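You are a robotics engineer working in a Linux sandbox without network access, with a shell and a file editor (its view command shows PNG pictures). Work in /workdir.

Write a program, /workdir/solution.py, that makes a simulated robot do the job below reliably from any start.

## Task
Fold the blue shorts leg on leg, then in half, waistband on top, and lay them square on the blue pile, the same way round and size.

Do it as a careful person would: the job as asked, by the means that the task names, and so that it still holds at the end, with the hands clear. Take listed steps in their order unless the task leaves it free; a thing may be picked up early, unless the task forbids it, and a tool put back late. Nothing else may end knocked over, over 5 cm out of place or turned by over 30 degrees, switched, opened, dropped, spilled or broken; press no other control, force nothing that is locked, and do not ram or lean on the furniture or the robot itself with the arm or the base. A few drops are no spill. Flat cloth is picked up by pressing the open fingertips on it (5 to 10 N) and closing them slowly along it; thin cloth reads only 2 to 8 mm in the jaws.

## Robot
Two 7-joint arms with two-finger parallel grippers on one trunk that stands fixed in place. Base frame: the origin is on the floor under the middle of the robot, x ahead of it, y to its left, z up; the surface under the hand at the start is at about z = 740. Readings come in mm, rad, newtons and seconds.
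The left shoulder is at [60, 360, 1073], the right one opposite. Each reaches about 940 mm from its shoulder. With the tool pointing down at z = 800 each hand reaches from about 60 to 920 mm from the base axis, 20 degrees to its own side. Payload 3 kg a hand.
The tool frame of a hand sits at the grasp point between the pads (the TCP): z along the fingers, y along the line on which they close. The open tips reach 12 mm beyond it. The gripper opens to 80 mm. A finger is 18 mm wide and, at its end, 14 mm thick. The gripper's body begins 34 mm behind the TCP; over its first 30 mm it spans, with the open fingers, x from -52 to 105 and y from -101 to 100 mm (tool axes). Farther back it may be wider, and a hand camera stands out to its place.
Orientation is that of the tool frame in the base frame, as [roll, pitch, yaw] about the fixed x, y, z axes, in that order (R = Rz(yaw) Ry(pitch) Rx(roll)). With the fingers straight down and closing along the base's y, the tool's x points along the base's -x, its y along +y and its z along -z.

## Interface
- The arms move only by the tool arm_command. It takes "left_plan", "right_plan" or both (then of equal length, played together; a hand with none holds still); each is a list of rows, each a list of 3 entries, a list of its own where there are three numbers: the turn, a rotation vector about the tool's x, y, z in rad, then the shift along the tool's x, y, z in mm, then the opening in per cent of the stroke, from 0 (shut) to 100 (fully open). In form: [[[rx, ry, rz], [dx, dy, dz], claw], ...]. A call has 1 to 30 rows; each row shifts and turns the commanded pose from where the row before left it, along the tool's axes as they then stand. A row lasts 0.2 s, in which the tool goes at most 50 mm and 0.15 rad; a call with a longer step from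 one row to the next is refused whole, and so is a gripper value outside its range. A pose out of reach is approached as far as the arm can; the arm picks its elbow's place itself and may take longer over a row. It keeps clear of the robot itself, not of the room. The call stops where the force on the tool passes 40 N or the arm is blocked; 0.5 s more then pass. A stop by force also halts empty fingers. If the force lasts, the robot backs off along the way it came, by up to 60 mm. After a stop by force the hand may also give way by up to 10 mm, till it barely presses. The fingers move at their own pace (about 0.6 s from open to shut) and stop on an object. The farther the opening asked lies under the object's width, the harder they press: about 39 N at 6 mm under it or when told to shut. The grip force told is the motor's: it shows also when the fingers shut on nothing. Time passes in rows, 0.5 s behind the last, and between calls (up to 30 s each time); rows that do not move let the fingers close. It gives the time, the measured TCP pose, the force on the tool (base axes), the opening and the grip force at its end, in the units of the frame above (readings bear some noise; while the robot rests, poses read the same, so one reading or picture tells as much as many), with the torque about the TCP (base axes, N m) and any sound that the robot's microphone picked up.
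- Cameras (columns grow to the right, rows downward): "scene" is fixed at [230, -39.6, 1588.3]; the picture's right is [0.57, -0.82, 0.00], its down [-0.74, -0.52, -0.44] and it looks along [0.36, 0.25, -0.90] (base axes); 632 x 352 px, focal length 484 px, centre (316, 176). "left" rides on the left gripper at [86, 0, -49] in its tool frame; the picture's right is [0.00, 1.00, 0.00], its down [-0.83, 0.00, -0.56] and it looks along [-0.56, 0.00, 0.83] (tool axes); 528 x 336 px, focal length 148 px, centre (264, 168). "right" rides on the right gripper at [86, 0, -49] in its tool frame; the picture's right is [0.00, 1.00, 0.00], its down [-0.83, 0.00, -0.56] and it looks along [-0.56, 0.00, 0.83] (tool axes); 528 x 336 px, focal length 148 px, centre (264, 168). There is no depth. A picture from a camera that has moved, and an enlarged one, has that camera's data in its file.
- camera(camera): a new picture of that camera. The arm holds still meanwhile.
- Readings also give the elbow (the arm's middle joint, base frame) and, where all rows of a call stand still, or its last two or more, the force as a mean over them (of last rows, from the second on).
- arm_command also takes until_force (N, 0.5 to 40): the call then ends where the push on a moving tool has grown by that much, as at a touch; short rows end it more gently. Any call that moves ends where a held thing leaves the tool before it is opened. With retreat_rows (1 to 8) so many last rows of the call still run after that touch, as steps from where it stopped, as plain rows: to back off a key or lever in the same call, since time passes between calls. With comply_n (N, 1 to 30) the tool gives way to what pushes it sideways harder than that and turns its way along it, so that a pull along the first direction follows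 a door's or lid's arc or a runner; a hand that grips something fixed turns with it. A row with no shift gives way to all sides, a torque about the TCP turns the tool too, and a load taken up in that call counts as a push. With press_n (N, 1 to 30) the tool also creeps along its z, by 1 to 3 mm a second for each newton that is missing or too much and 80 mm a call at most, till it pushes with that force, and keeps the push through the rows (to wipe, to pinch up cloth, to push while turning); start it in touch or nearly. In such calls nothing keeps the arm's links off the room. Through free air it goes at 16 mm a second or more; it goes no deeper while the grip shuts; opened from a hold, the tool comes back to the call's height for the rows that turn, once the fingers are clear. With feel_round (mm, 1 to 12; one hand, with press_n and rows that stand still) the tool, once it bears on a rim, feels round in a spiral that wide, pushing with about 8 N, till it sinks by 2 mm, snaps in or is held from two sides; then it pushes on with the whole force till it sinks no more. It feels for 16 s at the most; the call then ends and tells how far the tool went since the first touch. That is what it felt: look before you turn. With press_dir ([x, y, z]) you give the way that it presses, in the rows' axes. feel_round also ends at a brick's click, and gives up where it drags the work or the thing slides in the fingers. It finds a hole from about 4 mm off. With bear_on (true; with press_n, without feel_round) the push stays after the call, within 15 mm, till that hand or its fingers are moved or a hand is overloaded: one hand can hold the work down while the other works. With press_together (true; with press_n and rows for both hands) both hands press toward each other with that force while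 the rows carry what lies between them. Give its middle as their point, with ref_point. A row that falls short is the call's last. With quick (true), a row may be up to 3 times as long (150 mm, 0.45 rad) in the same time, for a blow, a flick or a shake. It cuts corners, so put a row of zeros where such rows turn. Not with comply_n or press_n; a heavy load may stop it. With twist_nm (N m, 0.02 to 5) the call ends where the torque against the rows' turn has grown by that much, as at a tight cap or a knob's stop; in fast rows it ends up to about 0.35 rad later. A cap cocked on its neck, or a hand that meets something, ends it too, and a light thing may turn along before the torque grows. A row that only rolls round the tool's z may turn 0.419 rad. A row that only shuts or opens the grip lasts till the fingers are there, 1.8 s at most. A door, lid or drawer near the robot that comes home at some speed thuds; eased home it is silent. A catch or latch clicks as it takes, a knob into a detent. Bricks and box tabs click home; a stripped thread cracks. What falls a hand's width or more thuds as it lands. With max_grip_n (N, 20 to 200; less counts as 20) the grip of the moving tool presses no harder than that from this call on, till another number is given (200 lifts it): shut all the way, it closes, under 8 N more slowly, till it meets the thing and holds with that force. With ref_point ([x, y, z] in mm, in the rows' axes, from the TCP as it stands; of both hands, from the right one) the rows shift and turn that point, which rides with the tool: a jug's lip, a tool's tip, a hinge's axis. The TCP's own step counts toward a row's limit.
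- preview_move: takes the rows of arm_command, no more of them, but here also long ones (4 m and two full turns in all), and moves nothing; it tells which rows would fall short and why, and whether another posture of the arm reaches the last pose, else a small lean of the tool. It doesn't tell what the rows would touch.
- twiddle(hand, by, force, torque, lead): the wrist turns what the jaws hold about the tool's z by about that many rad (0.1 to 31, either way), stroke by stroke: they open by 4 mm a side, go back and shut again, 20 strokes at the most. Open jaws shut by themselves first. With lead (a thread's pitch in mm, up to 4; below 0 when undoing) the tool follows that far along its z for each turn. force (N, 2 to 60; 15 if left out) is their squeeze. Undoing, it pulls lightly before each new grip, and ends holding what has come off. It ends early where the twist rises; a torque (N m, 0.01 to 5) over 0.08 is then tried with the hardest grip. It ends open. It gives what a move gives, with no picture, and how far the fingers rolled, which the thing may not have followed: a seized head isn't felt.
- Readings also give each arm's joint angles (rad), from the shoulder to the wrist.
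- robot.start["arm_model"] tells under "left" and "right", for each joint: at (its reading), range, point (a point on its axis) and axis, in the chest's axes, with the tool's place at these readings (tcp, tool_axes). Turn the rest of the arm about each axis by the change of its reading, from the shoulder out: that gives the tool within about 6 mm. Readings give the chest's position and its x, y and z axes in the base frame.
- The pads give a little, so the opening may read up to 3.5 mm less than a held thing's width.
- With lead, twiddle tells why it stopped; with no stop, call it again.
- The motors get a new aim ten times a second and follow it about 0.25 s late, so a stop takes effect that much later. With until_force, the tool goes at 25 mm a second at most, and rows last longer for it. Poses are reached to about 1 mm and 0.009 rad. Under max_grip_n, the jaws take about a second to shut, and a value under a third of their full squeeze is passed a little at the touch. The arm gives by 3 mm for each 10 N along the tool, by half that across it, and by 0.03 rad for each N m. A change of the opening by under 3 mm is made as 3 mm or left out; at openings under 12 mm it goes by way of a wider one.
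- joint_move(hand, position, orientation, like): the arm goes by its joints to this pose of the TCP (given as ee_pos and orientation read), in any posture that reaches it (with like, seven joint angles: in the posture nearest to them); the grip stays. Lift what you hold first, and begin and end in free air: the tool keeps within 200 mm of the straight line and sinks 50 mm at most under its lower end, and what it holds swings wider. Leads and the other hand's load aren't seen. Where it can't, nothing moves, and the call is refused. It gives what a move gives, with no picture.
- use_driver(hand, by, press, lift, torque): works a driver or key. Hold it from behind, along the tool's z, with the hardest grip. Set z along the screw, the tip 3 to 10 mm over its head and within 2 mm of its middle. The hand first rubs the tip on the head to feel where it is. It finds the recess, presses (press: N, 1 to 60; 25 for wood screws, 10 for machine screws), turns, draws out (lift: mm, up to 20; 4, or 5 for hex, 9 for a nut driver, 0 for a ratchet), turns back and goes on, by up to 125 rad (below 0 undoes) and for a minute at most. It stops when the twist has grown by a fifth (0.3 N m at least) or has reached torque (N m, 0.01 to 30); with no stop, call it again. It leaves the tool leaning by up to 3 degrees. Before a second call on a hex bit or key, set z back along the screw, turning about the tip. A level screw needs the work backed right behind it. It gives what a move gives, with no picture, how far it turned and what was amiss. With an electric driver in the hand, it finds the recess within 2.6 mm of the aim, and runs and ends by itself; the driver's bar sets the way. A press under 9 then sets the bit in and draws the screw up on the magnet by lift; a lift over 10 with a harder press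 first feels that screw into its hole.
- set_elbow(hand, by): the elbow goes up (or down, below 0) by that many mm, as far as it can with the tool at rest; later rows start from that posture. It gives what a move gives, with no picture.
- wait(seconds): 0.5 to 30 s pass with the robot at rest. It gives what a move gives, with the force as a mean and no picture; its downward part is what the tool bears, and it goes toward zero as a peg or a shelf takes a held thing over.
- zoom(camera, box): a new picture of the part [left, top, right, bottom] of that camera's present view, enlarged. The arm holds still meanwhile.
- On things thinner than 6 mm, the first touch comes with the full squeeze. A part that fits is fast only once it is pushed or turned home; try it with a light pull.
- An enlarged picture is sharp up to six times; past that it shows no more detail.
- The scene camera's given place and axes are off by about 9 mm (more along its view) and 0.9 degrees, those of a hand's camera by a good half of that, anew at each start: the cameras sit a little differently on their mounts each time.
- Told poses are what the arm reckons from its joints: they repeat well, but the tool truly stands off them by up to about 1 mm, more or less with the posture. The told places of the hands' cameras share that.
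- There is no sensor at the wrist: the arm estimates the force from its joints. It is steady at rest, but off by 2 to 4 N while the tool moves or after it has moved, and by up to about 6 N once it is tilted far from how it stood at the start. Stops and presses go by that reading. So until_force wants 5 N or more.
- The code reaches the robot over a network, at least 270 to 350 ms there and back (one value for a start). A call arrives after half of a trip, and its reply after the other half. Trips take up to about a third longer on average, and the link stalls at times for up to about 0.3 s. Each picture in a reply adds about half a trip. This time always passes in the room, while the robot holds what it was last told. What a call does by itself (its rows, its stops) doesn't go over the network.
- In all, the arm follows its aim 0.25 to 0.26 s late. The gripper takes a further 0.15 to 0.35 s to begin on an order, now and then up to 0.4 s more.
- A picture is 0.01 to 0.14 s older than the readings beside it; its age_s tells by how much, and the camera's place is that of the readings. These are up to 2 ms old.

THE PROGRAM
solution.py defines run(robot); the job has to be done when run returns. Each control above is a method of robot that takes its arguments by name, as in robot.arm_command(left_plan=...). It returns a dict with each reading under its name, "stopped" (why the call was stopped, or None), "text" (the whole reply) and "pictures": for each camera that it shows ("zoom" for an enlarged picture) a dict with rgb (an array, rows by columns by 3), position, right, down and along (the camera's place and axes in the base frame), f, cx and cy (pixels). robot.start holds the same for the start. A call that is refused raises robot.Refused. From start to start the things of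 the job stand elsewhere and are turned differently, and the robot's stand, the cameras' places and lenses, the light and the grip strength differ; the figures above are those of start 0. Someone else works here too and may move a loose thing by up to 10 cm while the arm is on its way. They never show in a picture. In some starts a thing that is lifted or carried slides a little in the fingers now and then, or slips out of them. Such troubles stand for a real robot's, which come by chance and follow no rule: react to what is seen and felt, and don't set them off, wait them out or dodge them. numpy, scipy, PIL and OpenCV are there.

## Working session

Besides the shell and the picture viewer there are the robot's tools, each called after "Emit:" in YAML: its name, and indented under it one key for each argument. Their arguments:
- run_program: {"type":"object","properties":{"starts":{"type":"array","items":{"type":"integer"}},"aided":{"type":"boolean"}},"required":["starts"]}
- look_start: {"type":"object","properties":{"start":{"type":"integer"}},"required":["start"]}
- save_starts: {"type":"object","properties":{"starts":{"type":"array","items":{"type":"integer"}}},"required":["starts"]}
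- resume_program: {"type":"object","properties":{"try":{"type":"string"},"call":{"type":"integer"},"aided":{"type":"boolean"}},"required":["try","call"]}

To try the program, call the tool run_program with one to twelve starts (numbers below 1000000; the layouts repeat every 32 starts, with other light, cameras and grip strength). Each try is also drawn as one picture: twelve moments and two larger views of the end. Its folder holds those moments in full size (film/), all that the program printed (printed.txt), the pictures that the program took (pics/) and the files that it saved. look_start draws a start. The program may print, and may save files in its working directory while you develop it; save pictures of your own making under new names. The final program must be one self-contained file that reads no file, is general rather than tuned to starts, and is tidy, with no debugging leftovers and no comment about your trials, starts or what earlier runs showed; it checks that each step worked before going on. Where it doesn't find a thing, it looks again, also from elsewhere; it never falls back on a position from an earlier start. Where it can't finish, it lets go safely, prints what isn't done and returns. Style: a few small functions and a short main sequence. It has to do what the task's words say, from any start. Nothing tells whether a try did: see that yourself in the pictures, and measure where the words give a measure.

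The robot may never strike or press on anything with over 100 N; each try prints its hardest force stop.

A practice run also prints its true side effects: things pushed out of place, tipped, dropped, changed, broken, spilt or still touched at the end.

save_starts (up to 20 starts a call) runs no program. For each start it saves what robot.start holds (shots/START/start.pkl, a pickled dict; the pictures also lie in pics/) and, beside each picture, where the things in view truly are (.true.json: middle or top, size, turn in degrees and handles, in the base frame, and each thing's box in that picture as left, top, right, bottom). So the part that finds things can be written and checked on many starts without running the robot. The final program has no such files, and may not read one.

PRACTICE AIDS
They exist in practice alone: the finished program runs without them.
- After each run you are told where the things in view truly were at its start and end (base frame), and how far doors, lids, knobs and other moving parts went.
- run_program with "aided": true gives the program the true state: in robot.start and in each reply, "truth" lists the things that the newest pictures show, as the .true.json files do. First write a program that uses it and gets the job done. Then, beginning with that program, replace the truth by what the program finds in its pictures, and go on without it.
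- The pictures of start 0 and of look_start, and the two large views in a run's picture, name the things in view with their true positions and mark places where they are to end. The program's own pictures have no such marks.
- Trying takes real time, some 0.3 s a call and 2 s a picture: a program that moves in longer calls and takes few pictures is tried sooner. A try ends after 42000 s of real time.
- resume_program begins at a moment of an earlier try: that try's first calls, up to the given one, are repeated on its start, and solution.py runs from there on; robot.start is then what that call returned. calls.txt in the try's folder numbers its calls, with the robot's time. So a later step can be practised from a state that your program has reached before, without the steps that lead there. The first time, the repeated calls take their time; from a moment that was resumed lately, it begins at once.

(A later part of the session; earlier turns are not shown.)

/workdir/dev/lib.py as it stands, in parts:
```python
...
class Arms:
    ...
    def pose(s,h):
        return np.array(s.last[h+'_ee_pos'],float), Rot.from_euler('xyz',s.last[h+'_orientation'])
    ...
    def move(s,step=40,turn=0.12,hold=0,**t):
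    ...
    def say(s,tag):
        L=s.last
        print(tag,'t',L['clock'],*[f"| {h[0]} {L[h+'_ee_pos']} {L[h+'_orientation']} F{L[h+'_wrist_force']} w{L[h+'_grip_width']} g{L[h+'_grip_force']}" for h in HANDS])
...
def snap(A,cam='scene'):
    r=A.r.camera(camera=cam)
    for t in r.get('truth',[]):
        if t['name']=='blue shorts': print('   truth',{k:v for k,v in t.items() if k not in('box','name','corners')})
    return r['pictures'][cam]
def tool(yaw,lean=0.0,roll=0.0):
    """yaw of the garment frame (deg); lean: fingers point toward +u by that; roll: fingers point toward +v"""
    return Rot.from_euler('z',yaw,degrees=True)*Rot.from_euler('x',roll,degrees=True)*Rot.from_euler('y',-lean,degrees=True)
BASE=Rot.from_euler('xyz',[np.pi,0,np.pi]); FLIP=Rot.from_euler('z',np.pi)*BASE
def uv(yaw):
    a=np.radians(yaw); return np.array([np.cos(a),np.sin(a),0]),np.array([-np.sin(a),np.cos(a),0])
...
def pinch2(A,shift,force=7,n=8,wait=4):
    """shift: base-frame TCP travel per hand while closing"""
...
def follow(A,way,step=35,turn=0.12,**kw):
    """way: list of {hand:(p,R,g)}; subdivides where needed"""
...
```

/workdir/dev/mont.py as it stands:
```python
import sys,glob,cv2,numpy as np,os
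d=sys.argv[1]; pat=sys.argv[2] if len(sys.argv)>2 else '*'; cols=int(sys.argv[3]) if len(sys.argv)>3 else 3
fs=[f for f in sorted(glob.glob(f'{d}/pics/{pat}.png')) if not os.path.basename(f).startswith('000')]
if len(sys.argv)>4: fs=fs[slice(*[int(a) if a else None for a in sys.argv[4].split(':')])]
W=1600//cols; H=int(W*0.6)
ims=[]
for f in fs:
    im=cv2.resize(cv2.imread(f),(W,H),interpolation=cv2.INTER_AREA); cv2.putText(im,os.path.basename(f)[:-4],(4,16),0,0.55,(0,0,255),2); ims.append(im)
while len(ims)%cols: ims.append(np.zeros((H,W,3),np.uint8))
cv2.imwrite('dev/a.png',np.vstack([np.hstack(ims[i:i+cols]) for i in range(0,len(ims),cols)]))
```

Emit:
run_program:
  starts: [0,3,4,5]
  aided: true

```text
start 0: the program ran to its end; ended at 45 s after 29 calls; force stops 0; side effects: none; picture: runs/007_start0/film.png
truly, at the start (base frame, mm): blue shorts middle [578.0, 70.0, 743.0], its own corners (two of the hem, then the upper outer ends) [[340.0, 387.0, 746.0], [340.0, -247.0, 746.0], [820.0, -128.0, 747.0], [819.0, 265.0, 751.0]], the middle of its top edge [820.0, 70.0, 742.0], 100% lying open; folded blue shorts middle [525.0, -464.0, 764.0], turned -83.0 degrees; folded blue shorts middle [518.0, -462.0, 748.0], turned -86.0 degrees
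truly, at the end (base frame, mm): blue shorts middle [571.0, 116.0, 746.0], its own corners (two of the hem, then the upper outer ends) [[379.0, 351.0, 744.0], [354.0, 271.0, 750.0], [806.0, 93.0, 764.0], [818.0, 127.0, 750.0]], the middle of its top edge [776.0, -63.0, 742.0], 53% lying open; folded blue shorts middle [525.0, -464.0, 764.0], turned -83.0 degrees; folded blue shorts middle [518.0, -462.0, 748.0], turned -86.0 degrees
[777.0, -63.0, 742.0]}
down t 31.0 | l [382.2, 263.8, 807.1] [-3.141, 0.0, 2.918] F[-0.5, -0.6, 0.5] w4.3 g39.2 | r [785.1, 78.1, 801.0] [-3.138, -0.347, -0.22] F[-1.0, -1.2, 0.8] w6.8 g26.1
   truth {'centre': [570.0, 112.0, 750.0], 'top_z': 813.0, 'own_corners': [[379.0, 351.0, 745.0], [358.0, 259.0, 786.0], [798.0, 73.0, 788.0], [818.0, 127.0, 750.0]], 'lies_open': 0.53, 'neck': [777.0, -63.0, 742.0]}
   truth {'centre': [570.0, 112.0, 750.0], 'top_z': 813.0, 'own_corners': [[379.0, 351.0, 745.0], [358.0, 258.0, 786.0], [798.0, 73.0, 788.0], [818.0, 127.0, 750.0]], 'lies_open': 0.53, 'neck': [777.0, -63.0, 742.0]}
end t 33.0 | l [384.5, 273.2, 796.6] [-3.141, -0.002, 2.918] F[0.1, -1.5, 1.3] w4.3 g39.4 | r [784.7, 79.7, 800.3] [-3.14, -0.347, -0.22] F[-0.9, -1.9, -0.1] w6.8 g26.2
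   truth {'centre': [570.0, 113.0, 749.0], 'top_z': 802.0, 'own_corners': [[379.0, 351.0, 744.0], [360.0, 266.0, 776.0], [797.0, 74.0, 786.0], [818.0, 127.0, 750.0]], 'lies_open': 0.53, 'neck': [777.0, -63.0, 742.0]}
   truth {'centre': [570.0, 113.0, 749.0], 'top_z': 802.0, 'own_corners': [[379.0, 351.0, 744.0], [360.0, 267.0, 776.0], [797.0, 74.0, 786.0], [818.0, 127.0, 750.0]], 'lies_open': 0.53, 'neck': [777.0, -63.0, 742.0]}
open t 35.5 | l [385.6, 278.2, 796.6] [-3.141, -0.002, 2.918] F[-1.5, 0.8, 0.7] w40.3 g0.0 | r [784.3, 80.4, 801.1] [-3.138, -0.347, -0.22] F[0.6, -0.6, 0.5] w40.0 g0.1
   truth {'centre': [571.0, 116.0, 746.0], 'top_z': 768.0, 'own_corners': [[379.0, 351.0, 744.0], [354.0, 271.0, 750.0], [806.0, 93.0, 764.0], [818.0, 127.0, 750.0]], 'lies_open': 0.53, 'neck': [776.0, -63.0, 742.0]}
   truth {'centre': [571.0, 116.0, 746.0], 'top_z': 768.0, 'own_corners': [[379.0, 351.0, 744.0], [354.0, 271.0, 750.0], [806.0, 93.0, 764.0], [818.0, 127.0, 750.0]], 'lies_open': 0.53, 'neck': [776.0, -63.0, 742.0]}
   truth {'centre': [571.0, 116.0, 746.0], 'top_z': 768.0, 'own_corners': [[379.0, 351.0, 744.0], [354.0, 271.0, 750.0], [806.0, 93.0, 764.0], [818.0, 127.0, 750.0]], 'lies_open': 0.53, 'neck': [776.0, -63.0, 742.0]}
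   truth {'centre': [571.0, 116.0, 746.0], 'top_z': 768.0, 'own_corners': [[379.0, 351.0, 744.0], [354.0, 271.0, 750.0], [806.0, 93.0, 764.0], [818.0, 127.0, 750.0]], 'lies_open': 0.53, 'neck': [776.0, -63.0, 742.0]}
   truth {'centre': [571.0, 116.0, 746.0], 'top_z': 768.0, 'own_corners': [[379.0, 351.0, 744.0], [354.0, 271.0, 750.0], [806.0, 93.0, 764.0], [818.0, 127.0, 750.0]], 'lies_open': 0.53, 'neck': [776.0, -63.0, 742.0]}
480.8423521518707

start 3: the program ran to its end; ended at 44 s after 29 calls; force stops 0; side effects: none; picture: runs/007_start3/film.png
truly, at the start (base frame, mm): blue shorts middle [578.0, 70.0, 743.0], its own corners (two of the hem, then the upper outer ends) [[340.0, 387.0, 746.0], [340.0, -247.0, 746.0], [820.0, -128.0, 747.0], [819.0, 265.0, 751.0]], the middle of its top edge [820.0, 70.0, 742.0], 100% lying open; folded blue shorts middle [664.0, -464.0, 764.0], turned -114.0 degrees; folded blue shorts middle [672.0, -449.0, 748.0], turned -116.0 degrees
truly, at the end (base frame, mm): blue shorts middle [568.0, 118.0, 746.0], its own corners (two of the hem, then the upper outer ends) [[376.0, 349.0, 744.0], [353.0, 280.0, 750.0], [807.0, 100.0, 766.0], [815.0, 126.0, 749.0]], the middle of its top edge [772.0, -64.0, 745.0], 52% lying open; folded blue shorts middle [664.0, -464.0, 764.0], turned -114.0 degrees; folded blue shorts middle [672.0, -449.0, 748.0], turned -116.0 degrees
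, 'neck': [773.0, -64.0, 742.0]}
down t 29.4 | l [379.7, 271.3, 808.1] [-3.14, 0.0, 2.93] F[1.0, -0.3, 0.2] w4.6 g36.2 | r [784.0, 80.1, 800.8] [3.14, -0.348, -0.211] F[0.1, -1.3, 0.6] w7.4 g17.6
   truth {'centre': [568.0, 114.0, 751.0], 'top_z': 812.0, 'own_corners': [[376.0, 349.0, 744.0], [356.0, 264.0, 785.0], [801.0, 73.0, 788.0], [815.0, 126.0, 750.0]], 'lies_open': 0.53, 'neck': [773.0, -64.0, 743.0]}
   truth {'centre': [568.0, 114.0, 751.0], 'top_z': 812.0, 'own_corners': [[376.0, 349.0, 744.0], [356.0, 264.0, 785.0], [801.0, 73.0, 788.0], [815.0, 126.0, 750.0]], 'lies_open': 0.53, 'neck': [773.0, -64.0, 743.0]}
end t 31.7 | l [382.5, 280.1, 798.1] [-3.138, 0.0, 2.93] F[0.7, -0.2, 1.0] w4.6 g35.9 | r [784.2, 80.3, 800.7] [3.14, -0.349, -0.211] F[-1.0, -1.0, -0.3] w7.4 g17.9
   truth {'centre': [568.0, 115.0, 750.0], 'top_z': 802.0, 'own_corners': [[376.0, 349.0, 744.0], [359.0, 272.0, 775.0], [801.0, 73.0, 788.0], [815.0, 126.0, 750.0]], 'lies_open': 0.52, 'neck': [773.0, -64.0, 744.0]}
   truth {'centre': [568.0, 115.0, 750.0], 'top_z': 802.0, 'own_corners': [[376.0, 349.0, 744.0], [359.0, 272.0, 775.0], [801.0, 73.0, 788.0], [815.0, 126.0, 750.0]], 'lies_open': 0.52, 'neck': [773.0, -64.0, 744.0]}
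open t 34.6 | l [383.8, 287.4, 798.1] [-3.14, 0.0, 2.93] F[1.5, -0.1, 0.3] w39.7 g0.1 | r [782.7, 82.6, 801.1] [3.14, -0.349, -0.211] F[0.6, -0.9, 0.1] w40.3 g0.1
   truth {'centre': [568.0, 118.0, 746.0], 'top_z': 768.0, 'own_corners': [[376.0, 349.0, 744.0], [353.0, 280.0, 750.0], [807.0, 100.0, 766.0], [815.0, 126.0, 749.0]], 'lies_open': 0.52, 'neck': [772.0, -64.0, 745.0]}
   truth {'centre': [568.0, 118.0, 746.0], 'top_z': 768.0, 'own_corners': [[376.0, 349.0, 744.0], [353.0, 280.0, 750.0], [807.0, 100.0, 766.0], [815.0, 126.0, 749.0]], 'lies_open': 0.52, 'neck': [772.0, -64.0, 745.0]}
   truth {'centre': [568.0, 118.0, 746.0], 'top_z': 768.0, 'own_corners': [[376.0, 349.0, 744.0], [353.0, 280.0, 750.0], [807.0, 100.0, 766.0], [815.0, 126.0, 749.0]], 'lies_open': 0.52, 'neck': [772.0, -64.0, 745.0]}
   truth {'centre': [568.0, 118.0, 746.0], 'top_z': 768.0, 'own_corners': [[376.0, 349.0, 744.0], [353.0, 280.0, 750.0], [807.0, 100.0, 766.0], [815.0, 126.0, 749.0]], 'lies_open': 0.52, 'neck': [772.0, -64.0, 745.0]}
   truth {'centre': [568.0, 118.0, 746.0], 'top_z': 768.0, 'own_corners': [[376.0, 349.0, 744.0], [353.0, 280.0, 750.0], [807.0, 100.0, 766.0], [815.0, 126.0, 749.0]], 'lies_open': 0.52, 'neck': [772.0, -64.0, 745.0]}
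481.8877065181732

start 4: the program ran to its end; ended at 41 s after 29 calls; force stops 0; side effects: none; picture: runs/007_start4/film.png
truly, at the start (base frame, mm): blue shorts middle [578.0, 70.0, 743.0], its own corners (two of the hem, then the upper outer ends) [[340.0, 387.0, 746.0], [340.0, -247.0, 746.0], [820.0, -128.0, 747.0], [819.0, 265.0, 751.0]], the middle of its top edge [820.0, 70.0, 742.0], 100% lying open; folded blue shorts middle [509.0, -457.0, 764.0], turned -77.0 degrees; folded blue shorts middle [503.0, -452.0, 748.0], turned -80.0 degrees
truly, at the end (base frame, mm): blue shorts middle [564.0, 115.0, 746.0], its own corners (two of the hem, then the upper outer ends) [[366.0, 340.0, 744.0], [352.0, 282.0, 749.0], [803.0, 103.0, 764.0], [808.0, 128.0, 749.0]], the middle of its top edge [771.0, -64.0, 745.0], 52% lying open; folded blue shorts middle [509.0, -457.0, 764.0], turned -77.0 degrees; folded blue shorts middle [503.0, -452.0, 748.0], turned -80.0 degrees
1.0, -64.0, 742.0]}
down t 28.4 | l [375.1, 274.8, 811.0] [3.135, 0.004, 2.951] F[-0.3, -1.5, 1.3] w6.7 g17.9 | r [780.6, 85.9, 796.5] [-3.135, -0.349, -0.19] F[-0.3, -0.8, -1.0] w8.0 g14.4
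   truth {'centre': [563.0, 113.0, 750.0], 'top_z': 813.0, 'own_corners': [[366.0, 340.0, 744.0], [352.0, 268.0, 785.0], [797.0, 80.0, 788.0], [808.0, 128.0, 750.0]], 'lies_open': 0.52, 'neck': [771.0, -64.0, 745.0]}
   truth {'centre': [563.0, 113.0, 750.0], 'top_z': 813.0, 'own_corners': [[366.0, 340.0, 744.0], [352.0, 268.0, 785.0], [797.0, 80.0, 788.0], [808.0, 128.0, 750.0]], 'lies_open': 0.52, 'neck': [771.0, -64.0, 745.0]}
end t 30.2 | l [376.5, 283.2, 800.3] [3.135, 0.002, 2.953] F[0.8, -2.1, 0.5] w6.7 g17.1 | r [780.6, 86.7, 795.2] [-3.138, -0.349, -0.19] F[-0.5, -0.6, -0.8] w8.0 g14.9
   truth {'centre': [563.0, 114.0, 750.0], 'top_z': 802.0, 'own_corners': [[366.0, 340.0, 744.0], [354.0, 275.0, 776.0], [796.0, 81.0, 787.0], [808.0, 128.0, 750.0]], 'lies_open': 0.52, 'neck': [771.0, -63.0, 746.0]}
   truth {'centre': [563.0, 114.0, 750.0], 'top_z': 802.0, 'own_corners': [[366.0, 340.0, 744.0], [354.0, 275.0, 776.0], [796.0, 81.0, 787.0], [808.0, 128.0, 750.0]], 'lies_open': 0.52, 'neck': [771.0, -63.0, 746.0]}
open t 32.7 | l [379.9, 298.1, 800.4] [3.135, 0.004, 2.953] F[0.1, 0.0, 0.1] w39.7 g0.0 | r [778.3, 90.8, 795.5] [-3.138, -0.347, -0.19] F[1.4, -0.4, 0.2] w40.0 g0.1
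   truth {'centre': [564.0, 115.0, 746.0], 'top_z': 770.0, 'own_corners': [[366.0, 340.0, 744.0], [352.0, 282.0, 749.0], [803.0, 103.0, 764.0], [808.0, 128.0, 749.0]], 'lies_open': 0.52, 'neck': [771.0, -64.0, 745.0]}
   truth {'centre': [564.0, 115.0, 746.0], 'top_z': 770.0, 'own_corners': [[366.0, 340.0, 744.0], [352.0, 282.0, 749.0], [803.0, 103.0, 764.0], [808.0, 128.0, 749.0]], 'lies_open': 0.52, 'neck': [771.0, -64.0, 745.0]}
   truth {'centre': [564.0, 115.0, 746.0], 'top_z': 770.0, 'own_corners': [[366.0, 340.0, 744.0], [352.0, 282.0, 749.0], [803.0, 103.0, 764.0], [808.0, 128.0, 749.0]], 'lies_open': 0.52, 'neck': [771.0, -64.0, 745.0]}
   truth {'centre': [564.0, 115.0, 746.0], 'top_z': 770.0, 'own_corners': [[366.0, 340.0, 744.0], [352.0, 282.0, 749.0], [803.0, 103.0, 764.0], [808.0, 128.0, 749.0]], 'lies_open': 0.52, 'neck': [771.0, -64.0, 745.0]}
   truth {'centre': [564.0, 115.0, 746.0], 'top_z': 770.0, 'own_corners': [[366.0, 340.0, 744.0], [352.0, 282.0, 749.0], [803.0, 103.0, 764.0], [808.0, 128.0, 749.0]], 'lies_open': 0.52, 'neck': [771.0, -64.0, 745.0]}
468.7693283557892

start 5: the program ran to its end; ended at 42 s after 29 calls; force stops 0; side effects: none; picture: runs/007_start5/film.png
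truly, at the start (base frame, mm): blue shorts middle [578.0, 70.0, 743.0], its own corners (two of the hem, then the upper outer ends) [[340.0, 387.0, 746.0], [340.0, -247.0, 746.0], [820.0, -128.0, 747.0], [819.0, 265.0, 751.0]], the middle of its top edge [820.0, 70.0, 742.0], 100% lying open; folded blue shorts middle [552.0, -482.0, 764.0], turned -85.0 degrees; folded blue shorts middle [545.0, -481.0, 748.0], turned -87.0 degrees
truly, at the end (base frame, mm): blue shorts middle [580.0, 115.0, 746.0], its own corners (two of the hem, then the upper outer ends) [[392.0, 358.0, 745.0], [374.0, 269.0, 759.0], [818.0, 92.0, 766.0], [828.0, 126.0, 749.0]], the middle of its top edge [783.0, -64.0, 743.0], 54% lying open; folded blue shorts middle [552.0, -482.0, 764.0], turned -85.0 degrees; folded blue shorts middle [545.0, -481.0, 748.0], turned -87.0 degrees
': [783.0, -64.0, 745.0]}
down t 28.4 | l [387.6, 248.8, 824.8] [-3.14, 0.004, 2.903] F[-0.2, -0.9, -0.8] w9.2 g21.9 | r [792.4, 68.5, 812.5] [3.138, -0.352, -0.242] F[-0.5, 0.7, 0.3] w8.0 g11.2
   truth {'centre': [578.0, 110.0, 752.0], 'top_z': 831.0, 'own_corners': [[392.0, 358.0, 745.0], [369.0, 235.0, 800.0], [808.0, 61.0, 799.0], [828.0, 126.0, 749.0]], 'lies_open': 0.54, 'neck': [783.0, -64.0, 742.0]}
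   truth {'centre': [578.0, 110.0, 752.0], 'top_z': 831.0, 'own_corners': [[392.0, 358.0, 745.0], [368.0, 235.0, 800.0], [808.0, 61.0, 799.0], [828.0, 126.0, 749.0]], 'lies_open': 0.54, 'neck': [783.0, -64.0, 742.0]}
end t 30.7 | l [389.8, 256.7, 815.4] [-3.138, 0.004, 2.903] F[0.0, -0.6, -0.3] w9.2 g22.2 | r [791.6, 69.2, 811.1] [3.138, -0.354, -0.243] F[0.7, -0.9, 0.0] w8.0 g11.1
   truth {'centre': [579.0, 110.0, 751.0], 'top_z': 821.0, 'own_corners': [[392.0, 358.0, 745.0], [370.0, 242.0, 792.0], [807.0, 62.0, 797.0], [828.0, 126.0, 749.0]], 'lies_open': 0.54, 'neck': [783.0, -64.0, 742.0]}
   truth {'centre': [579.0, 110.0, 751.0], 'top_z': 822.0, 'own_corners': [[392.0, 358.0, 745.0], [370.0, 242.0, 793.0], [807.0, 62.0, 797.0], [828.0, 126.0, 749.0]], 'lies_open': 0.54, 'neck': [783.0, -64.0, 742.0]}
open t 33.4 | l [391.1, 263.5, 815.4] [-3.138, 0.004, 2.904] F[0.3, 0.0, 0.7] w40.1 g0.0 | r [790.4, 71.6, 811.3] [-3.14, -0.351, -0.244] F[0.9, 1.3, -1.4] w39.9 g0.1
   truth {'centre': [580.0, 115.0, 746.0], 'top_z': 776.0, 'own_corners': [[392.0, 358.0, 745.0], [374.0, 269.0, 759.0], [818.0, 92.0, 766.0], [828.0, 126.0, 749.0]], 'lies_open': 0.54, 'neck': [783.0, -64.0, 743.0]}
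   truth {'centre': [580.0, 115.0, 746.0], 'top_z': 776.0, 'own_corners': [[392.0, 358.0, 745.0], [374.0, 269.0, 759.0], [818.0, 92.0, 766.0], [828.0, 126.0, 749.0]], 'lies_open': 0.54, 'neck': [783.0, -64.0, 743.0]}
   truth {'centre': [580.0, 115.0, 746.0], 'top_z': 776.0, 'own_corners': [[392.0, 358.0, 745.0], [374.0, 269.0, 759.0], [818.0, 92.0, 766.0], [828.0, 126.0, 749.0]], 'lies_open': 0.54, 'neck': [783.0, -64.0, 743.0]}
   truth {'centre': [580.0, 115.0, 746.0], 'top_z': 776.0, 'own_corners': [[392.0, 358.0, 745.0], [374.0, 269.0, 759.0], [818.0, 92.0, 766.0], [828.0, 126.0, 749.0]], 'lies_open': 0.54, 'neck': [783.0, -64.0, 743.0]}
   truth {'centre': [580.0, 115.0, 746.0], 'top_z': 776.0, 'own_corners': [[392.0, 358.0, 745.0], [374.0, 269.0, 759.0], [818.0, 92.0, 766.0], [828.0, 126.0, 749.0]], 'lies_open': 0.54, 'neck': [783.0, -64.0, 743.0]}
472.135883808136
```

```bash
cd /workdir; for s in 0 4; do grep -v "^   truth" runs/007_start$s/printed.txt | cut -c1-230; done; cat runs/007_start4/calls.txt | tr '\n' ';'; python3 dev/mont.py runs/007_start4 '*' 4
```

```text
above t 10.1 | l [361.7, -210.1, 806.3] [-3.14, 0.002, 3.136] F[-0.6, -0.3, -0.1] w47.9 g0.1 | r [797.3, -110.4, 804.5] [-3.138, -0.347, -0.003] F[0.9, -0.2, 1.3] w40.0 g0.0
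low t 12.3 | l [360.9, -210.4, 762.3] [3.141, 0.0, -3.14] F[-0.4, 1.9, 2.0] w47.9 g0.2 | r [798.4, -110.4, 763.0] [-3.138, -0.347, -0.003] F[-1.2, 0.5, 1.6] w40.0 g0.1
pinched t 16.3 | l [362.4, -211.2, 754.6] [3.141, 0.002, -3.141] F[-0.5, 1.4, 7.0] w6.1 g15.3 | r [802.2, -93.8, 758.0] [3.138, -0.352, -0.002] F[-3.2, -3.8, 8.0] w7.2 g27.7
134.44750690460205
lift t 19.3 | l [361.0, -182.9, 801.2] [3.141, 0.002, -3.141] F[-1.5, 0.4, 1.3] w4.3 g39.6 | r [797.6, -88.8, 801.3] [-3.138, -0.347, -0.003] F[-1.4, -0.8, 0.4] w6.8 g26.2
drag t 22.1 | l [274.8, -218.2, 805.5] [-3.14, 0.001, 2.937] F[-1.4, 1.0, -0.6] w4.3 g38.8 | r [721.5, -215.7, 805.0] [3.141, -0.345, -0.206] F[-1.2, 0.2, -0.4] w6.8 g26.3
{'name': 'blue shorts', 'centre': [543.0, -9.0, 749.0], 'corners': [[251.0, -224.0, 784.0], [737.0, -223.0, 799.0], [818.0, 128.0, 750.0], [379.0, 351.0, 745.0]], 'top_z': 811.0, 'own_corners': [[379.0, 351.0, 745.0], [251.0, -224
frame [309.63231165  41.68281035 755.        ] -12.640059229431934
apex t 26.0 | l [337.4, 58.8, 1018.1] [3.14, 0.0, 2.918] F[-0.4, 1.7, 0.0] w4.3 g39.3 | r [759.1, -44.5, 922.9] [3.14, -0.356, -0.218] F[-0.1, -1.9, 0.2] w6.8 g26.2
down t 31.0 | l [382.2, 263.8, 807.1] [-3.141, 0.0, 2.918] F[-0.5, -0.6, 0.5] w4.3 g39.2 | r [785.1, 78.1, 801.0] [-3.138, -0.347, -0.22] F[-1.0, -1.2, 0.8] w6.8 g26.1
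end t 33.0 | l [384.5, 273.2, 796.6] [-3.141, -0.002, 2.918] F[0.1, -1.5, 1.3] w4.3 g39.4 | r [784.7, 79.7, 800.3] [-3.14, -0.347, -0.22] F[-0.9, -1.9, -0.1] w6.8 g26.2
open t 35.5 | l [385.6, 278.2, 796.6] [-3.141, -0.002, 2.918] F[-1.5, 0.8, 0.7] w40.3 g0.0 | r [784.3, 80.4, 801.1] [-3.138, -0.347, -0.22] F[0.6, -0.6, 0.5] w40.0 g0.1
480.8423521518707
above t 9.1 | l [361.7, -220.1, 805.0] [3.138, -0.007, 3.141] F[-0.9, 0.3, 1.3] w31.7 g0.0 | r [798.5, -111.0, 805.3] [-3.138, -0.349, -0.007] F[0.9, -2.0, -0.9] w40.0 g0.0
low t 10.5 | l [362.3, -218.8, 763.3] [-3.138, 0.002, -3.14] F[0.5, 0.4, 0.7] w31.7 g0.0 | r [797.5, -110.5, 762.7] [-3.14, -0.354, 0.002] F[1.1, -0.4, -0.7] w40.0 g0.0
pinched t 14.5 | l [364.7, -219.4, 756.0] [-3.135, 0.007, 3.14] F[1.8, 1.3, 10.1] w7.0 g19.0 | r [803.0, -92.9, 758.0] [3.14, -0.358, 0.007] F[-1.6, -2.1, 8.3] w8.0 g15.2
128.3860547542572
lift t 16.8 | l [360.2, -200.2, 799.2] [3.138, -0.001, 3.14] F[-0.6, 1.2, 0.0] w6.7 g18.0 | r [797.5, -89.5, 796.9] [-3.138, -0.342, -0.005] F[-0.1, -1.5, -1.3] w7.7 g14.1
drag t 19.6 | l [271.5, -235.3, 806.4] [3.14, 0.002, 2.943] F[1.2, 0.8, -0.2] w6.7 g17.9 | r [720.0, -214.7, 805.8] [3.141, -0.353, -0.211] F[-0.8, -0.1, -1.8] w7.7 g14.2
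{'name': 'blue shorts', 'centre': [538.0, -12.0, 749.0], 'corners': [[248.0, -241.0, 781.0], [736.0, -221.0, 797.0], [811.0, 132.0, 750.0], [366.0, 344.0, 745.0]], 'top_z': 809.0, 'own_corners': [[366.0, 344.0, 745.0], [248.0, -24
frame [304.51414546  33.02011369 755.        ] -11.18407458113372
apex t 23.6 | l [333.5, 52.7, 1033.6] [-3.133, -0.009, 2.936] F[0.5, -1.8, -0.1] w6.7 g18.5 | r [756.6, -41.9, 922.6] [3.138, -0.349, -0.196] F[0.2, 0.9, -0.4] w8.0 g14.3
down t 28.4 | l [375.1, 274.8, 811.0] [3.135, 0.004, 2.951] F[-0.3, -1.5, 1.3] w6.7 g17.9 | r [780.6, 85.9, 796.5] [-3.135, -0.349, -0.19] F[-0.3, -0.8, -1.0] w8.0 g14.4
end t 30.2 | l [376.5, 283.2, 800.3] [3.135, 0.002, 2.953] F[0.8, -2.1, 0.5] w6.7 g17.1 | r [780.6, 86.7, 795.2] [-3.138, -0.349, -0.19] F[-0.5, -0.6, -0.8] w8.0 g14.9
open t 32.7 | l [379.9, 298.1, 800.4] [3.135, 0.004, 2.953] F[0.1, 0.0, 0.1] w39.7 g0.0 | r [778.3, 90.8, 795.5] [-3.138, -0.347, -0.19] F[1.4, -0.4, 0.2] w40.0 g0.1
468.7693283557892
1 3.7 s arm_command;2 6.9 s arm_command;3 9.1 s arm_command;4 10.5 s arm_command;5 14.5 s arm_command;6 14.8 s camera;7 15.2 s camera;8 16.8 s arm_command;9 19.6 s arm_command;10 19.9 s camera;11 23.6 s arm_command;12 23.9 s camera;13 24.4 s camera;14 24.8 s camera;15 28.4 s arm_command;16 28.7 s camera;17 29.1 s camera;18 30.2 s arm_command;19 30.5 s camera;20 31.0 s camera;21 32.7 s arm_command;22 33.0 s camera;23 33.4 s camera;24 34.6 s arm_command;25 35.7 s arm_command;26 39.4 s arm_command;27 39.7 s camera;28 40.1 s camera;29 40.6 s camera;
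```

View /workdir/dev/a.png

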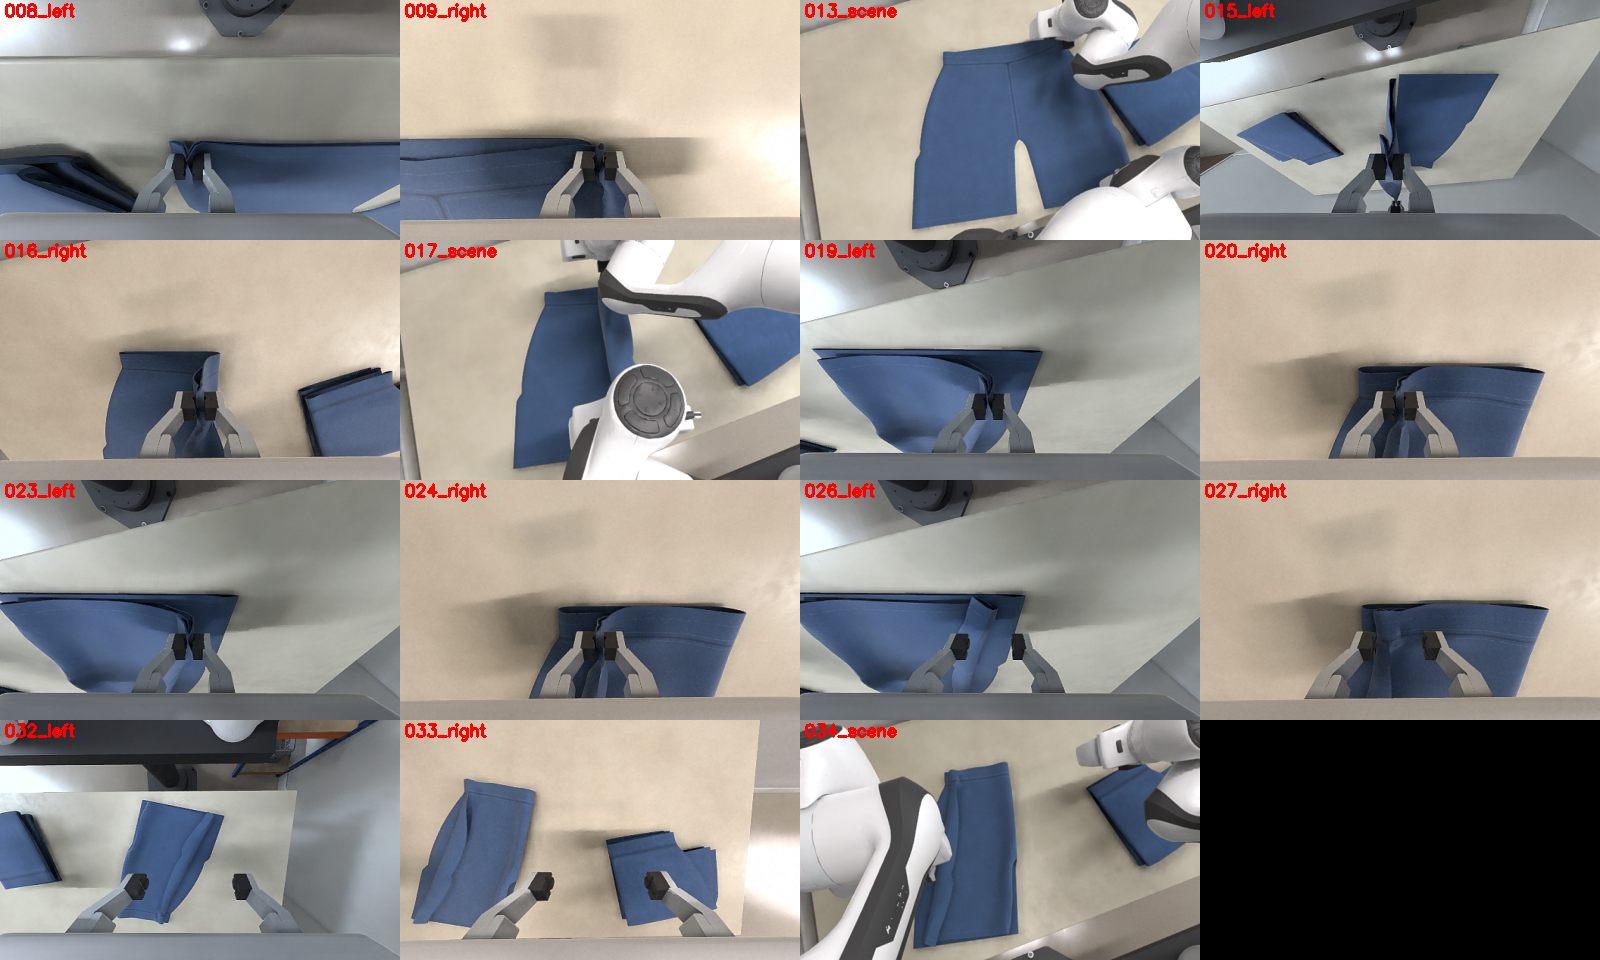

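```bash
cd /workdir; cat > dev/e4.py <<'E'
def run(robot):
    A=Arms(robot); t0=time.time()
    th=-11.2; u,v=uv(th); H=np.array([304.5,33,752.])   # TCP height with tips on the table
    def view():
        A.move(left=(H+200*u+230*v+170*Z,tool(th,20)*BASE,100)); snap(A,'left')
    view()
    A.move(left=(H+10*u+230*v+50*Z,tool(th,0)*BASE,0)); snap(A,'left')
    R=tool(th-90)*BASE
    def stroke(s,t1,t2,h):
        A.move(left=(H+s*u+t1*v+50*Z,R,60))
        follow(A,[{'left':(H+s*u+t*v+z*Z,R,60)} for t,z in[(t1,h),(t2,h),(t2+10,60)]],step=20); A.say('stroke')
    stroke(250,150,310,9); snap(A,'left'); view()
    stroke(50,210,335,9); snap(A,'left')
    stroke(400,120,270,11); view()
    print(time.time()-t0)
E
cat dev/lib.py dev/e4.py > solution.py
```

```text
(no output)
```

Emit:
resume_program:
  try: "runs/007_start4"
  call: 29
  aided: true

```text
start 4: the program ran to its end; ended at 77 s after 16 calls; force stops 0; side effects: none; picture: runs/008_start4/film.png
truly, at the start (base frame, mm): blue shorts middle [578.0, 70.0, 743.0], its own corners (two of the hem, then the upper outer ends) [[340.0, 387.0, 746.0], [340.0, -247.0, 746.0], [820.0, -128.0, 747.0], [819.0, 265.0, 751.0]], the middle of its top edge [820.0, 70.0, 742.0], 100% lying open; folded blue shorts middle [509.0, -457.0, 764.0], turned -77.0 degrees; folded blue shorts middle [503.0, -452.0, 748.0], turned -80.0 degrees
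truly, at the end (base frame, mm): blue shorts middle [567.0, 122.0, 746.0], its own corners (two of the hem, then the upper outer ends) [[366.0, 340.0, 742.0], [382.0, 343.0, 755.0], [806.0, 123.0, 765.0], [809.0, 132.0, 748.0]], the middle of its top edge [776.0, -54.0, 752.0], 51% lying open; folded blue shorts middle [509.0, -457.0, 764.0], turned -77.0 degrees; folded blue shorts middle [503.0, -452.0, 748.0], turned -80.0 degrees
   truth {'centre': [564.0, 115.0, 746.0], 'top_z': 770.0, 'own_corners': [[366.0, 340.0, 744.0], [352.0, 282.0, 749.0], [803.0, 103.0, 764.0], [808.0, 128.0, 749.0]], 'lies_open': 0.52, 'neck': [771.0, -64.0, 745.0]}
   truth {'centre': [564.0, 115.0, 746.0], 'top_z': 770.0, 'own_corners': [[366.0, 340.0, 744.0], [352.0, 282.0, 749.0], [803.0, 103.0, 764.0], [808.0, 128.0, 749.0]], 'lies_open': 0.52, 'neck': [771.0, -64.0, 745.0]}
stroke t 52.9 | l [610.4, 298.8, 812.2] [3.138, 0.0, 1.382] F[0.0, 0.1, -0.3] w48.3 g0.0 | r [599.5, -250.2, 998.9] [-3.138, -0.52, -0.004] F[0.1, -1.0, 0.0] w80.0 g0.0
   truth {'centre': [565.0, 120.0, 746.0], 'top_z': 766.0, 'own_corners': [[367.0, 341.0, 742.0], [380.0, 337.0, 763.0], [803.0, 109.0, 766.0], [808.0, 128.0, 749.0]], 'lies_open': 0.51, 'neck': [772.0, -63.0, 747.0]}
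   truth {'centre': [565.0, 120.0, 746.0], 'top_z': 766.0, 'own_corners': [[367.0, 341.0, 742.0], [380.0, 337.0, 763.0], [803.0, 109.0, 766.0], [808.0, 128.0, 749.0]], 'lies_open': 0.51, 'neck': [772.0, -63.0, 747.0]}
stroke t 64.3 | l [420.2, 361.8, 811.9] [3.138, -0.002, 1.379] F[0.3, 0.6, 0.6] w48.0 g0.0 | r [599.6, -250.1, 998.8] [-3.138, -0.52, -0.004] F[0.8, 0.3, 0.6] w80.0 g0.1
   truth {'centre': [566.0, 120.0, 746.0], 'top_z': 766.0, 'own_corners': [[367.0, 340.0, 742.0], [382.0, 343.0, 757.0], [803.0, 109.0, 765.0], [808.0, 128.0, 749.0]], 'lies_open': 0.51, 'neck': [772.0, -63.0, 747.0]}
stroke t 72.7 | l [752.0, 227.9, 812.5] [3.14, 0.0, 1.37] F[-0.1, -0.9, 1.0] w48.0 g0.0 | r [599.4, -250.2, 999.0] [-3.138, -0.52, -0.004] F[1.9, -1.2, -0.5] w80.0 g0.2
   truth {'centre': [567.0, 122.0, 746.0], 'top_z': 770.0, 'own_corners': [[366.0, 340.0, 742.0], [382.0, 343.0, 755.0], [806.0, 123.0, 765.0], [809.0, 132.0, 748.0]], 'lies_open': 0.51, 'neck': [776.0, -54.0, 752.0]}
177.30620193481445
```

```bash
cd /workdir; python3 dev/mont.py runs/008_start4 '*' 2; cat runs/008_start4/calls.txt | tail -4
```

```text
42 68.6 s arm_command
43 72.7 s arm_command
44 76.3 s arm_command
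45 76.6 s camera
```

View /workdir/dev/a.png

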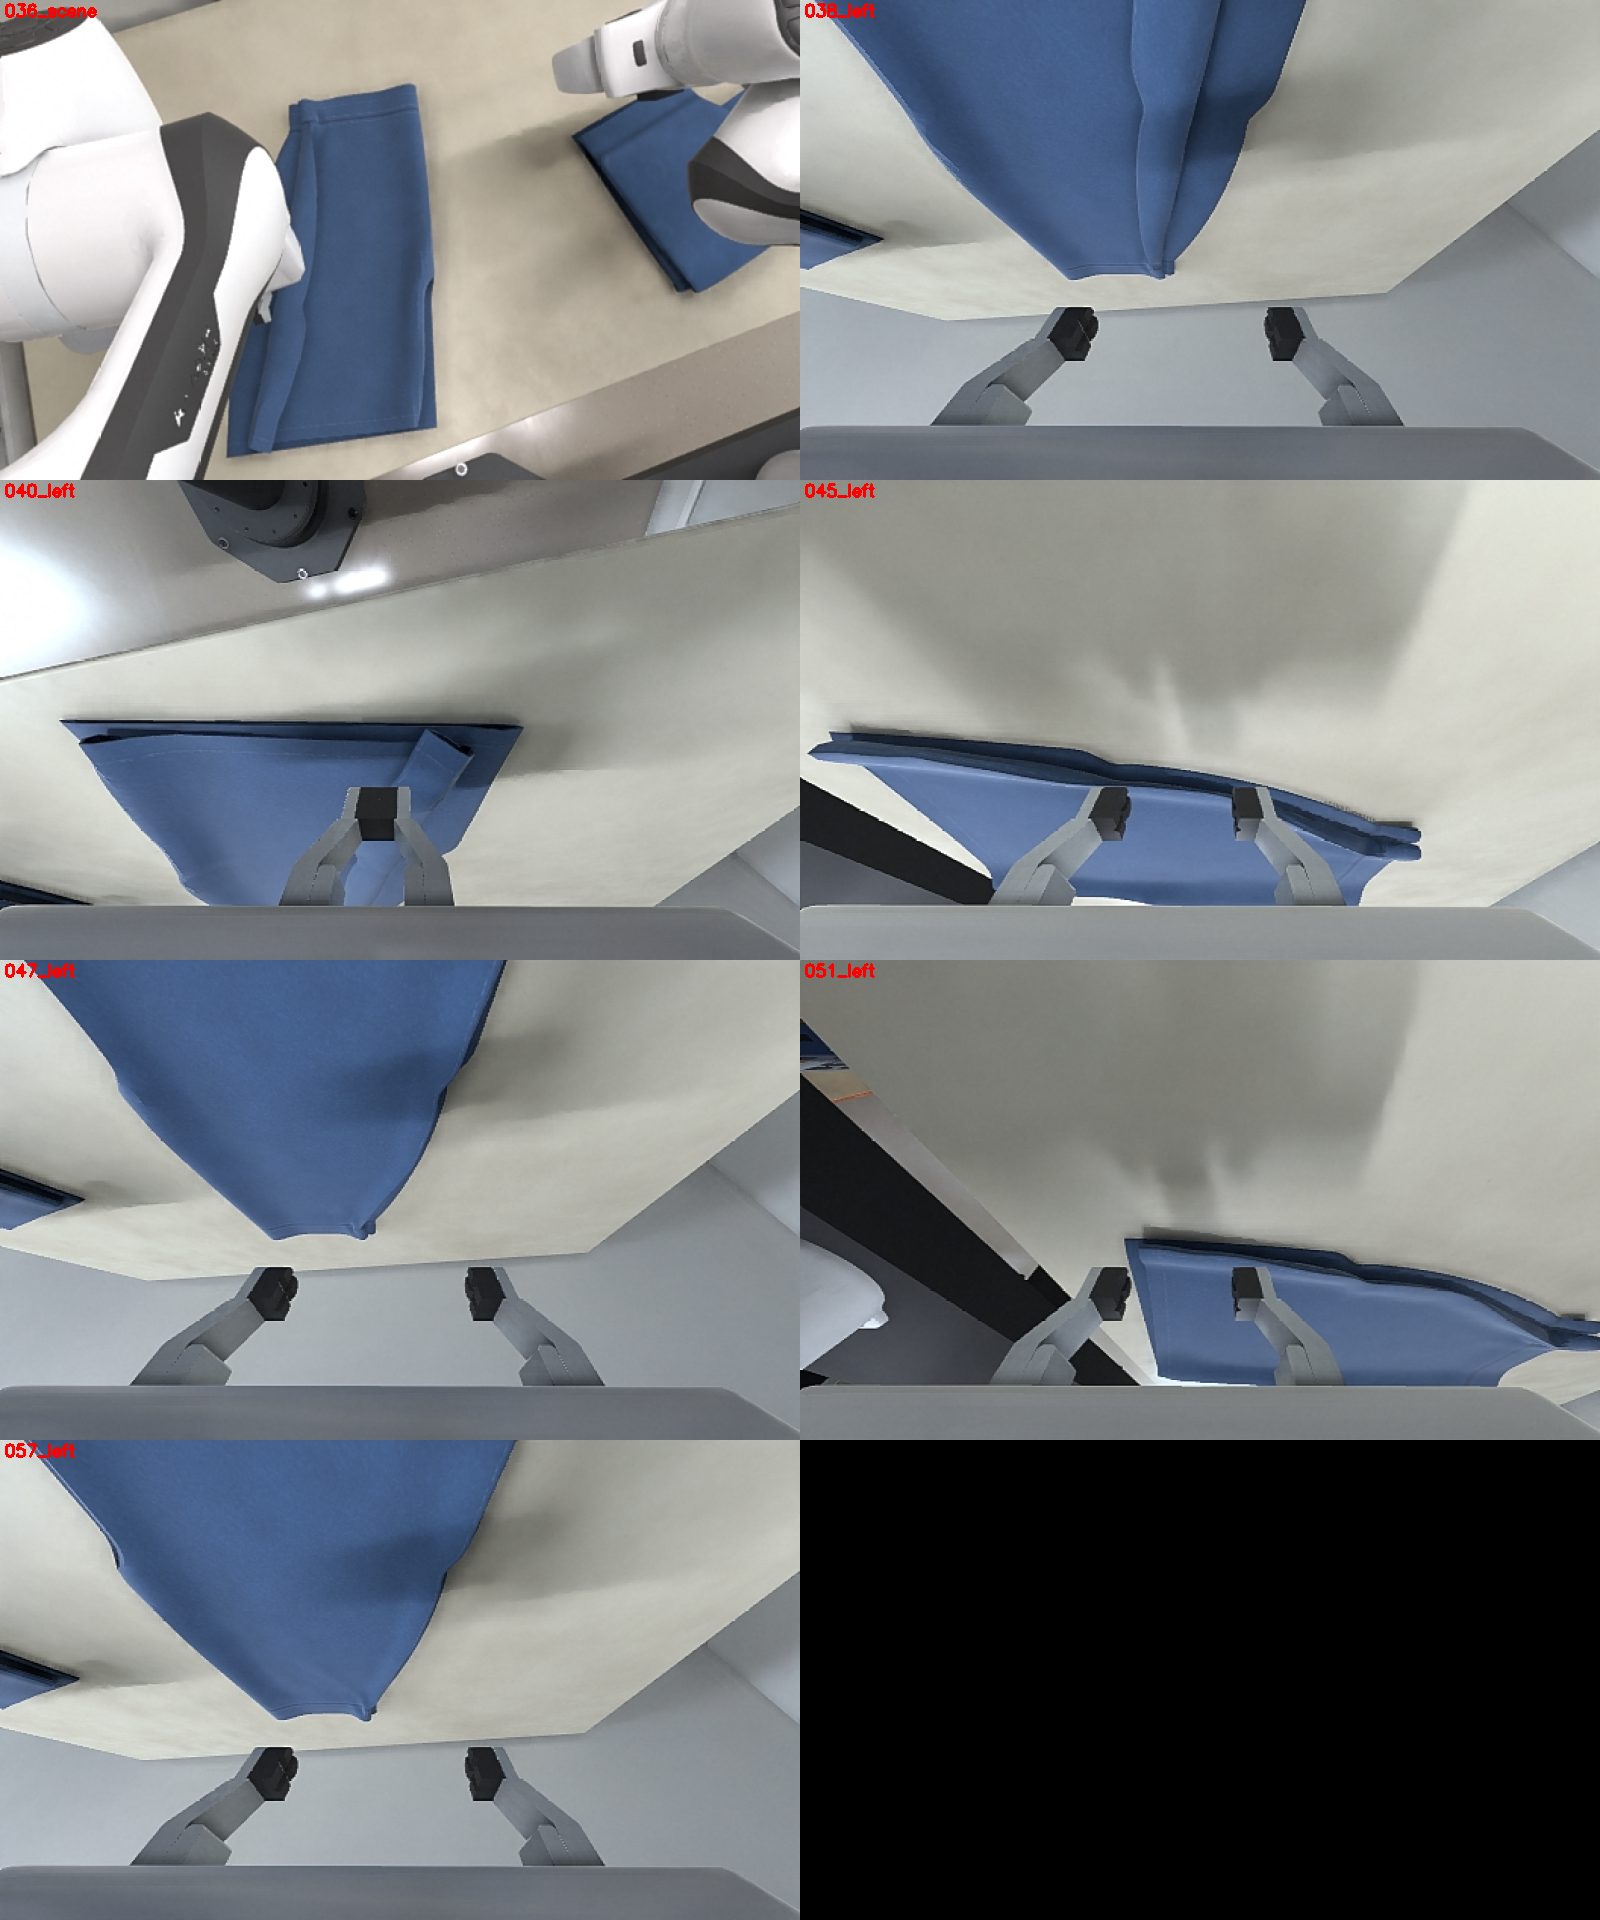

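```bash
cd /workdir; cat > dev/e5.py <<'E'
def run(robot):
    A=Arms(robot); t0=time.time()
    th=-11.2; u,v=uv(th); H=np.array([304.5,33,752.])   # TCP height with tips on the table
    R=tool(th-90)*BASE
    A.move(left=(H+250*u+150*v+50*Z,R,60),right=([550,-250,950],tool(th+90)*BASE,60))
    follow(A,[{'left':(H+250*u+t*v+z*Z,R,60)} for t,z in[(150,9),(310,9),(320,60)]],step=20); A.say('stroke')
    R=tool(th+90)*BASE; g=H+205*u+145*v
    A.move(left=([560,520,900],tool(-90,10)*BASE,100),right=(g+60*Z,R,50))
    A.move(right=(g+12*Z,R,50))
    pinch2(A,{'right':0*u},9,n=10); A.say('pinched'); snap(A,'right')
    A.move(right=(g+120*Z,R),step=20); snap(A,'left'); snap(A,'right')
    A.move(right=(g+310*Z,R),step=20); A.say('up'); snap(A,'left'); snap(A,'right');snap(A)
    print(time.time()-t0)
    u,v=uv(13); c=np.array([509,-457,784.]); R=tool(13+90)*BASE
    A.move(right=(c+135*u+290*Z,R),step=30); snap(A)
    follow(A,[{'right':(c+s*u+z*Z,R,0)} for s,z in[(110,240),(-100,40),(-135,8)]],step=20); A.say('laid'); snap(A,'right')
    p=A.pose('right')[0]
    A.move(right=(p,R,50),hold=3); A.move(right=(p+100*Z,R,50))
    A.move(right=(c-60*u+260*Z,tool(13,20)*BASE,100)); snap(A,'right'); snap(A)
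    print(time.time()-t0)
E
cat dev/lib.py dev/e5.py > solution.py
```

```text
(no output)
```

Emit:
resume_program:
  try: "runs/007_start4"
  call: 29
  aided: true

```text
start 4: the program ran to its end; ended at 83 s after 22 calls; force stops 0; side effects: none; picture: runs/009_start4/film.png
truly, at the start (base frame, mm): blue shorts middle [578.0, 70.0, 743.0], its own corners (two of the hem, then the upper outer ends) [[340.0, 387.0, 746.0], [340.0, -247.0, 746.0], [820.0, -128.0, 747.0], [819.0, 265.0, 751.0]], the middle of its top edge [820.0, 70.0, 742.0], 100% lying open; folded blue shorts middle [509.0, -457.0, 764.0], turned -77.0 degrees; folded blue shorts middle [503.0, -452.0, 748.0], turned -80.0 degrees
truly, at the end (base frame, mm): blue shorts middle [569.0, -410.0, 781.0], its own corners (two of the hem, then the upper outer ends) [[464.0, -199.0, 742.0], [567.0, -369.0, 793.0], [617.0, -426.0, 858.0], [788.0, -469.0, 749.0]], the middle of its top edge [678.0, -549.0, 784.0], 42% lying open; folded blue shorts middle [509.0, -457.0, 764.0], turned -77.0 degrees; folded blue shorts middle [503.0, -452.0, 748.0], turned -80.0 degrees
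': [[367.0, 338.0, 743.0], [378.0, 313.0, 774.0], [792.0, 113.0, 771.0], [805.0, 130.0, 749.0]], 'lies_open': 0.5, 'neck': [768.0, -57.0, 755.0]}
   truth {'centre': [565.0, 122.0, 757.0], 'top_z': 867.0, 'own_corners': [[367.0, 338.0, 743.0], [385.0, 253.0, 760.0], [777.0, 115.0, 784.0], [805.0, 130.0, 749.0]], 'lies_open': 0.48, 'neck': [771.0, -36.0, 778.0]}
   truth {'centre': [565.0, 122.0, 757.0], 'top_z': 867.0, 'own_corners': [[367.0, 338.0, 743.0], [385.0, 253.0, 760.0], [777.0, 115.0, 784.0], [805.0, 130.0, 749.0]], 'lies_open': 0.48, 'neck': [771.0, -36.0, 778.0]}
up t 63.1 | l [560.4, 520.3, 900.6] [3.14, 0.169, 1.569] F[-0.3, -0.9, 0.4] w79.7 g0.0 | r [534.7, 136.2, 1061.0] [3.138, -0.003, -1.772] F[1.7, 0.2, -3.7] w2.2 g29.1
   truth {'centre': [539.0, 144.0, 834.0], 'top_z': 1061.0, 'own_corners': [[360.0, 334.0, 742.0], [470.0, 163.0, 822.0], [650.0, 151.0, 821.0], [727.0, 56.0, 749.0]], 'lies_open': 0.28, 'neck': [665.0, 94.0, 786.0]}
   truth {'centre': [539.0, 144.0, 833.0], 'top_z': 1061.0, 'own_corners': [[360.0, 334.0, 742.0], [470.0, 163.0, 821.0], [648.0, 152.0, 820.0], [727.0, 56.0, 749.0]], 'lies_open': 0.28, 'neck': [664.0, 92.0, 785.0]}
   truth {'centre': [539.0, 144.0, 833.0], 'top_z': 1061.0, 'own_corners': [[360.0, 334.0, 742.0], [470.0, 163.0, 821.0], [648.0, 152.0, 820.0], [727.0, 56.0, 749.0]], 'lies_open': 0.28, 'neck': [664.0, 92.0, 785.0]}
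313.6550495624542
   truth {'centre': [638.0, -391.0, 843.0], 'top_z': 1072.0, 'own_corners': [[462.0, -198.0, 742.0], [599.0, -357.0, 835.0], [719.0, -367.0, 825.0], [795.0, -456.0, 748.0]], 'lies_open': 0.27, 'neck': [747.0, -486.0, 785.0]}
laid t 74.6 | l [560.3, 520.2, 900.6] [3.14, 0.169, 1.569] F[0.1, 2.2, -0.3] w79.7 g0.0 | r [378.3, -489.5, 791.8] [-3.142, -0.006, -1.339] F[1.8, 0.6, 0.4] w2.2 g29.5
   truth {'centre': [567.0, -410.0, 782.0], 'top_z': 859.0, 'own_corners': [[464.0, -199.0, 742.0], [565.0, -370.0, 793.0], [606.0, -422.0, 859.0], [788.0, -469.0, 749.0]], 'lies_open': 0.42, 'neck': [676.0, -548.0, 791.0]}
   truth {'centre': [569.0, -410.0, 781.0], 'top_z': 858.0, 'own_corners': [[464.0, -199.0, 742.0], [567.0, -369.0, 793.0], [617.0, -426.0, 858.0], [788.0, -469.0, 749.0]], 'lies_open': 0.42, 'neck': [678.0, -549.0, 784.0]}
   truth {'centre': [569.0, -410.0, 781.0], 'top_z': 858.0, 'own_corners': [[464.0, -199.0, 742.0], [567.0, -369.0, 793.0], [617.0, -426.0, 858.0], [788.0, -469.0, 749.0]], 'lies_open': 0.42, 'neck': [678.0, -549.0, 784.0]}
616.930276632309
```

```bash
cd /workdir; python3 dev/mont.py runs/009_start4 '*' 3
```

```text
(no output)
```

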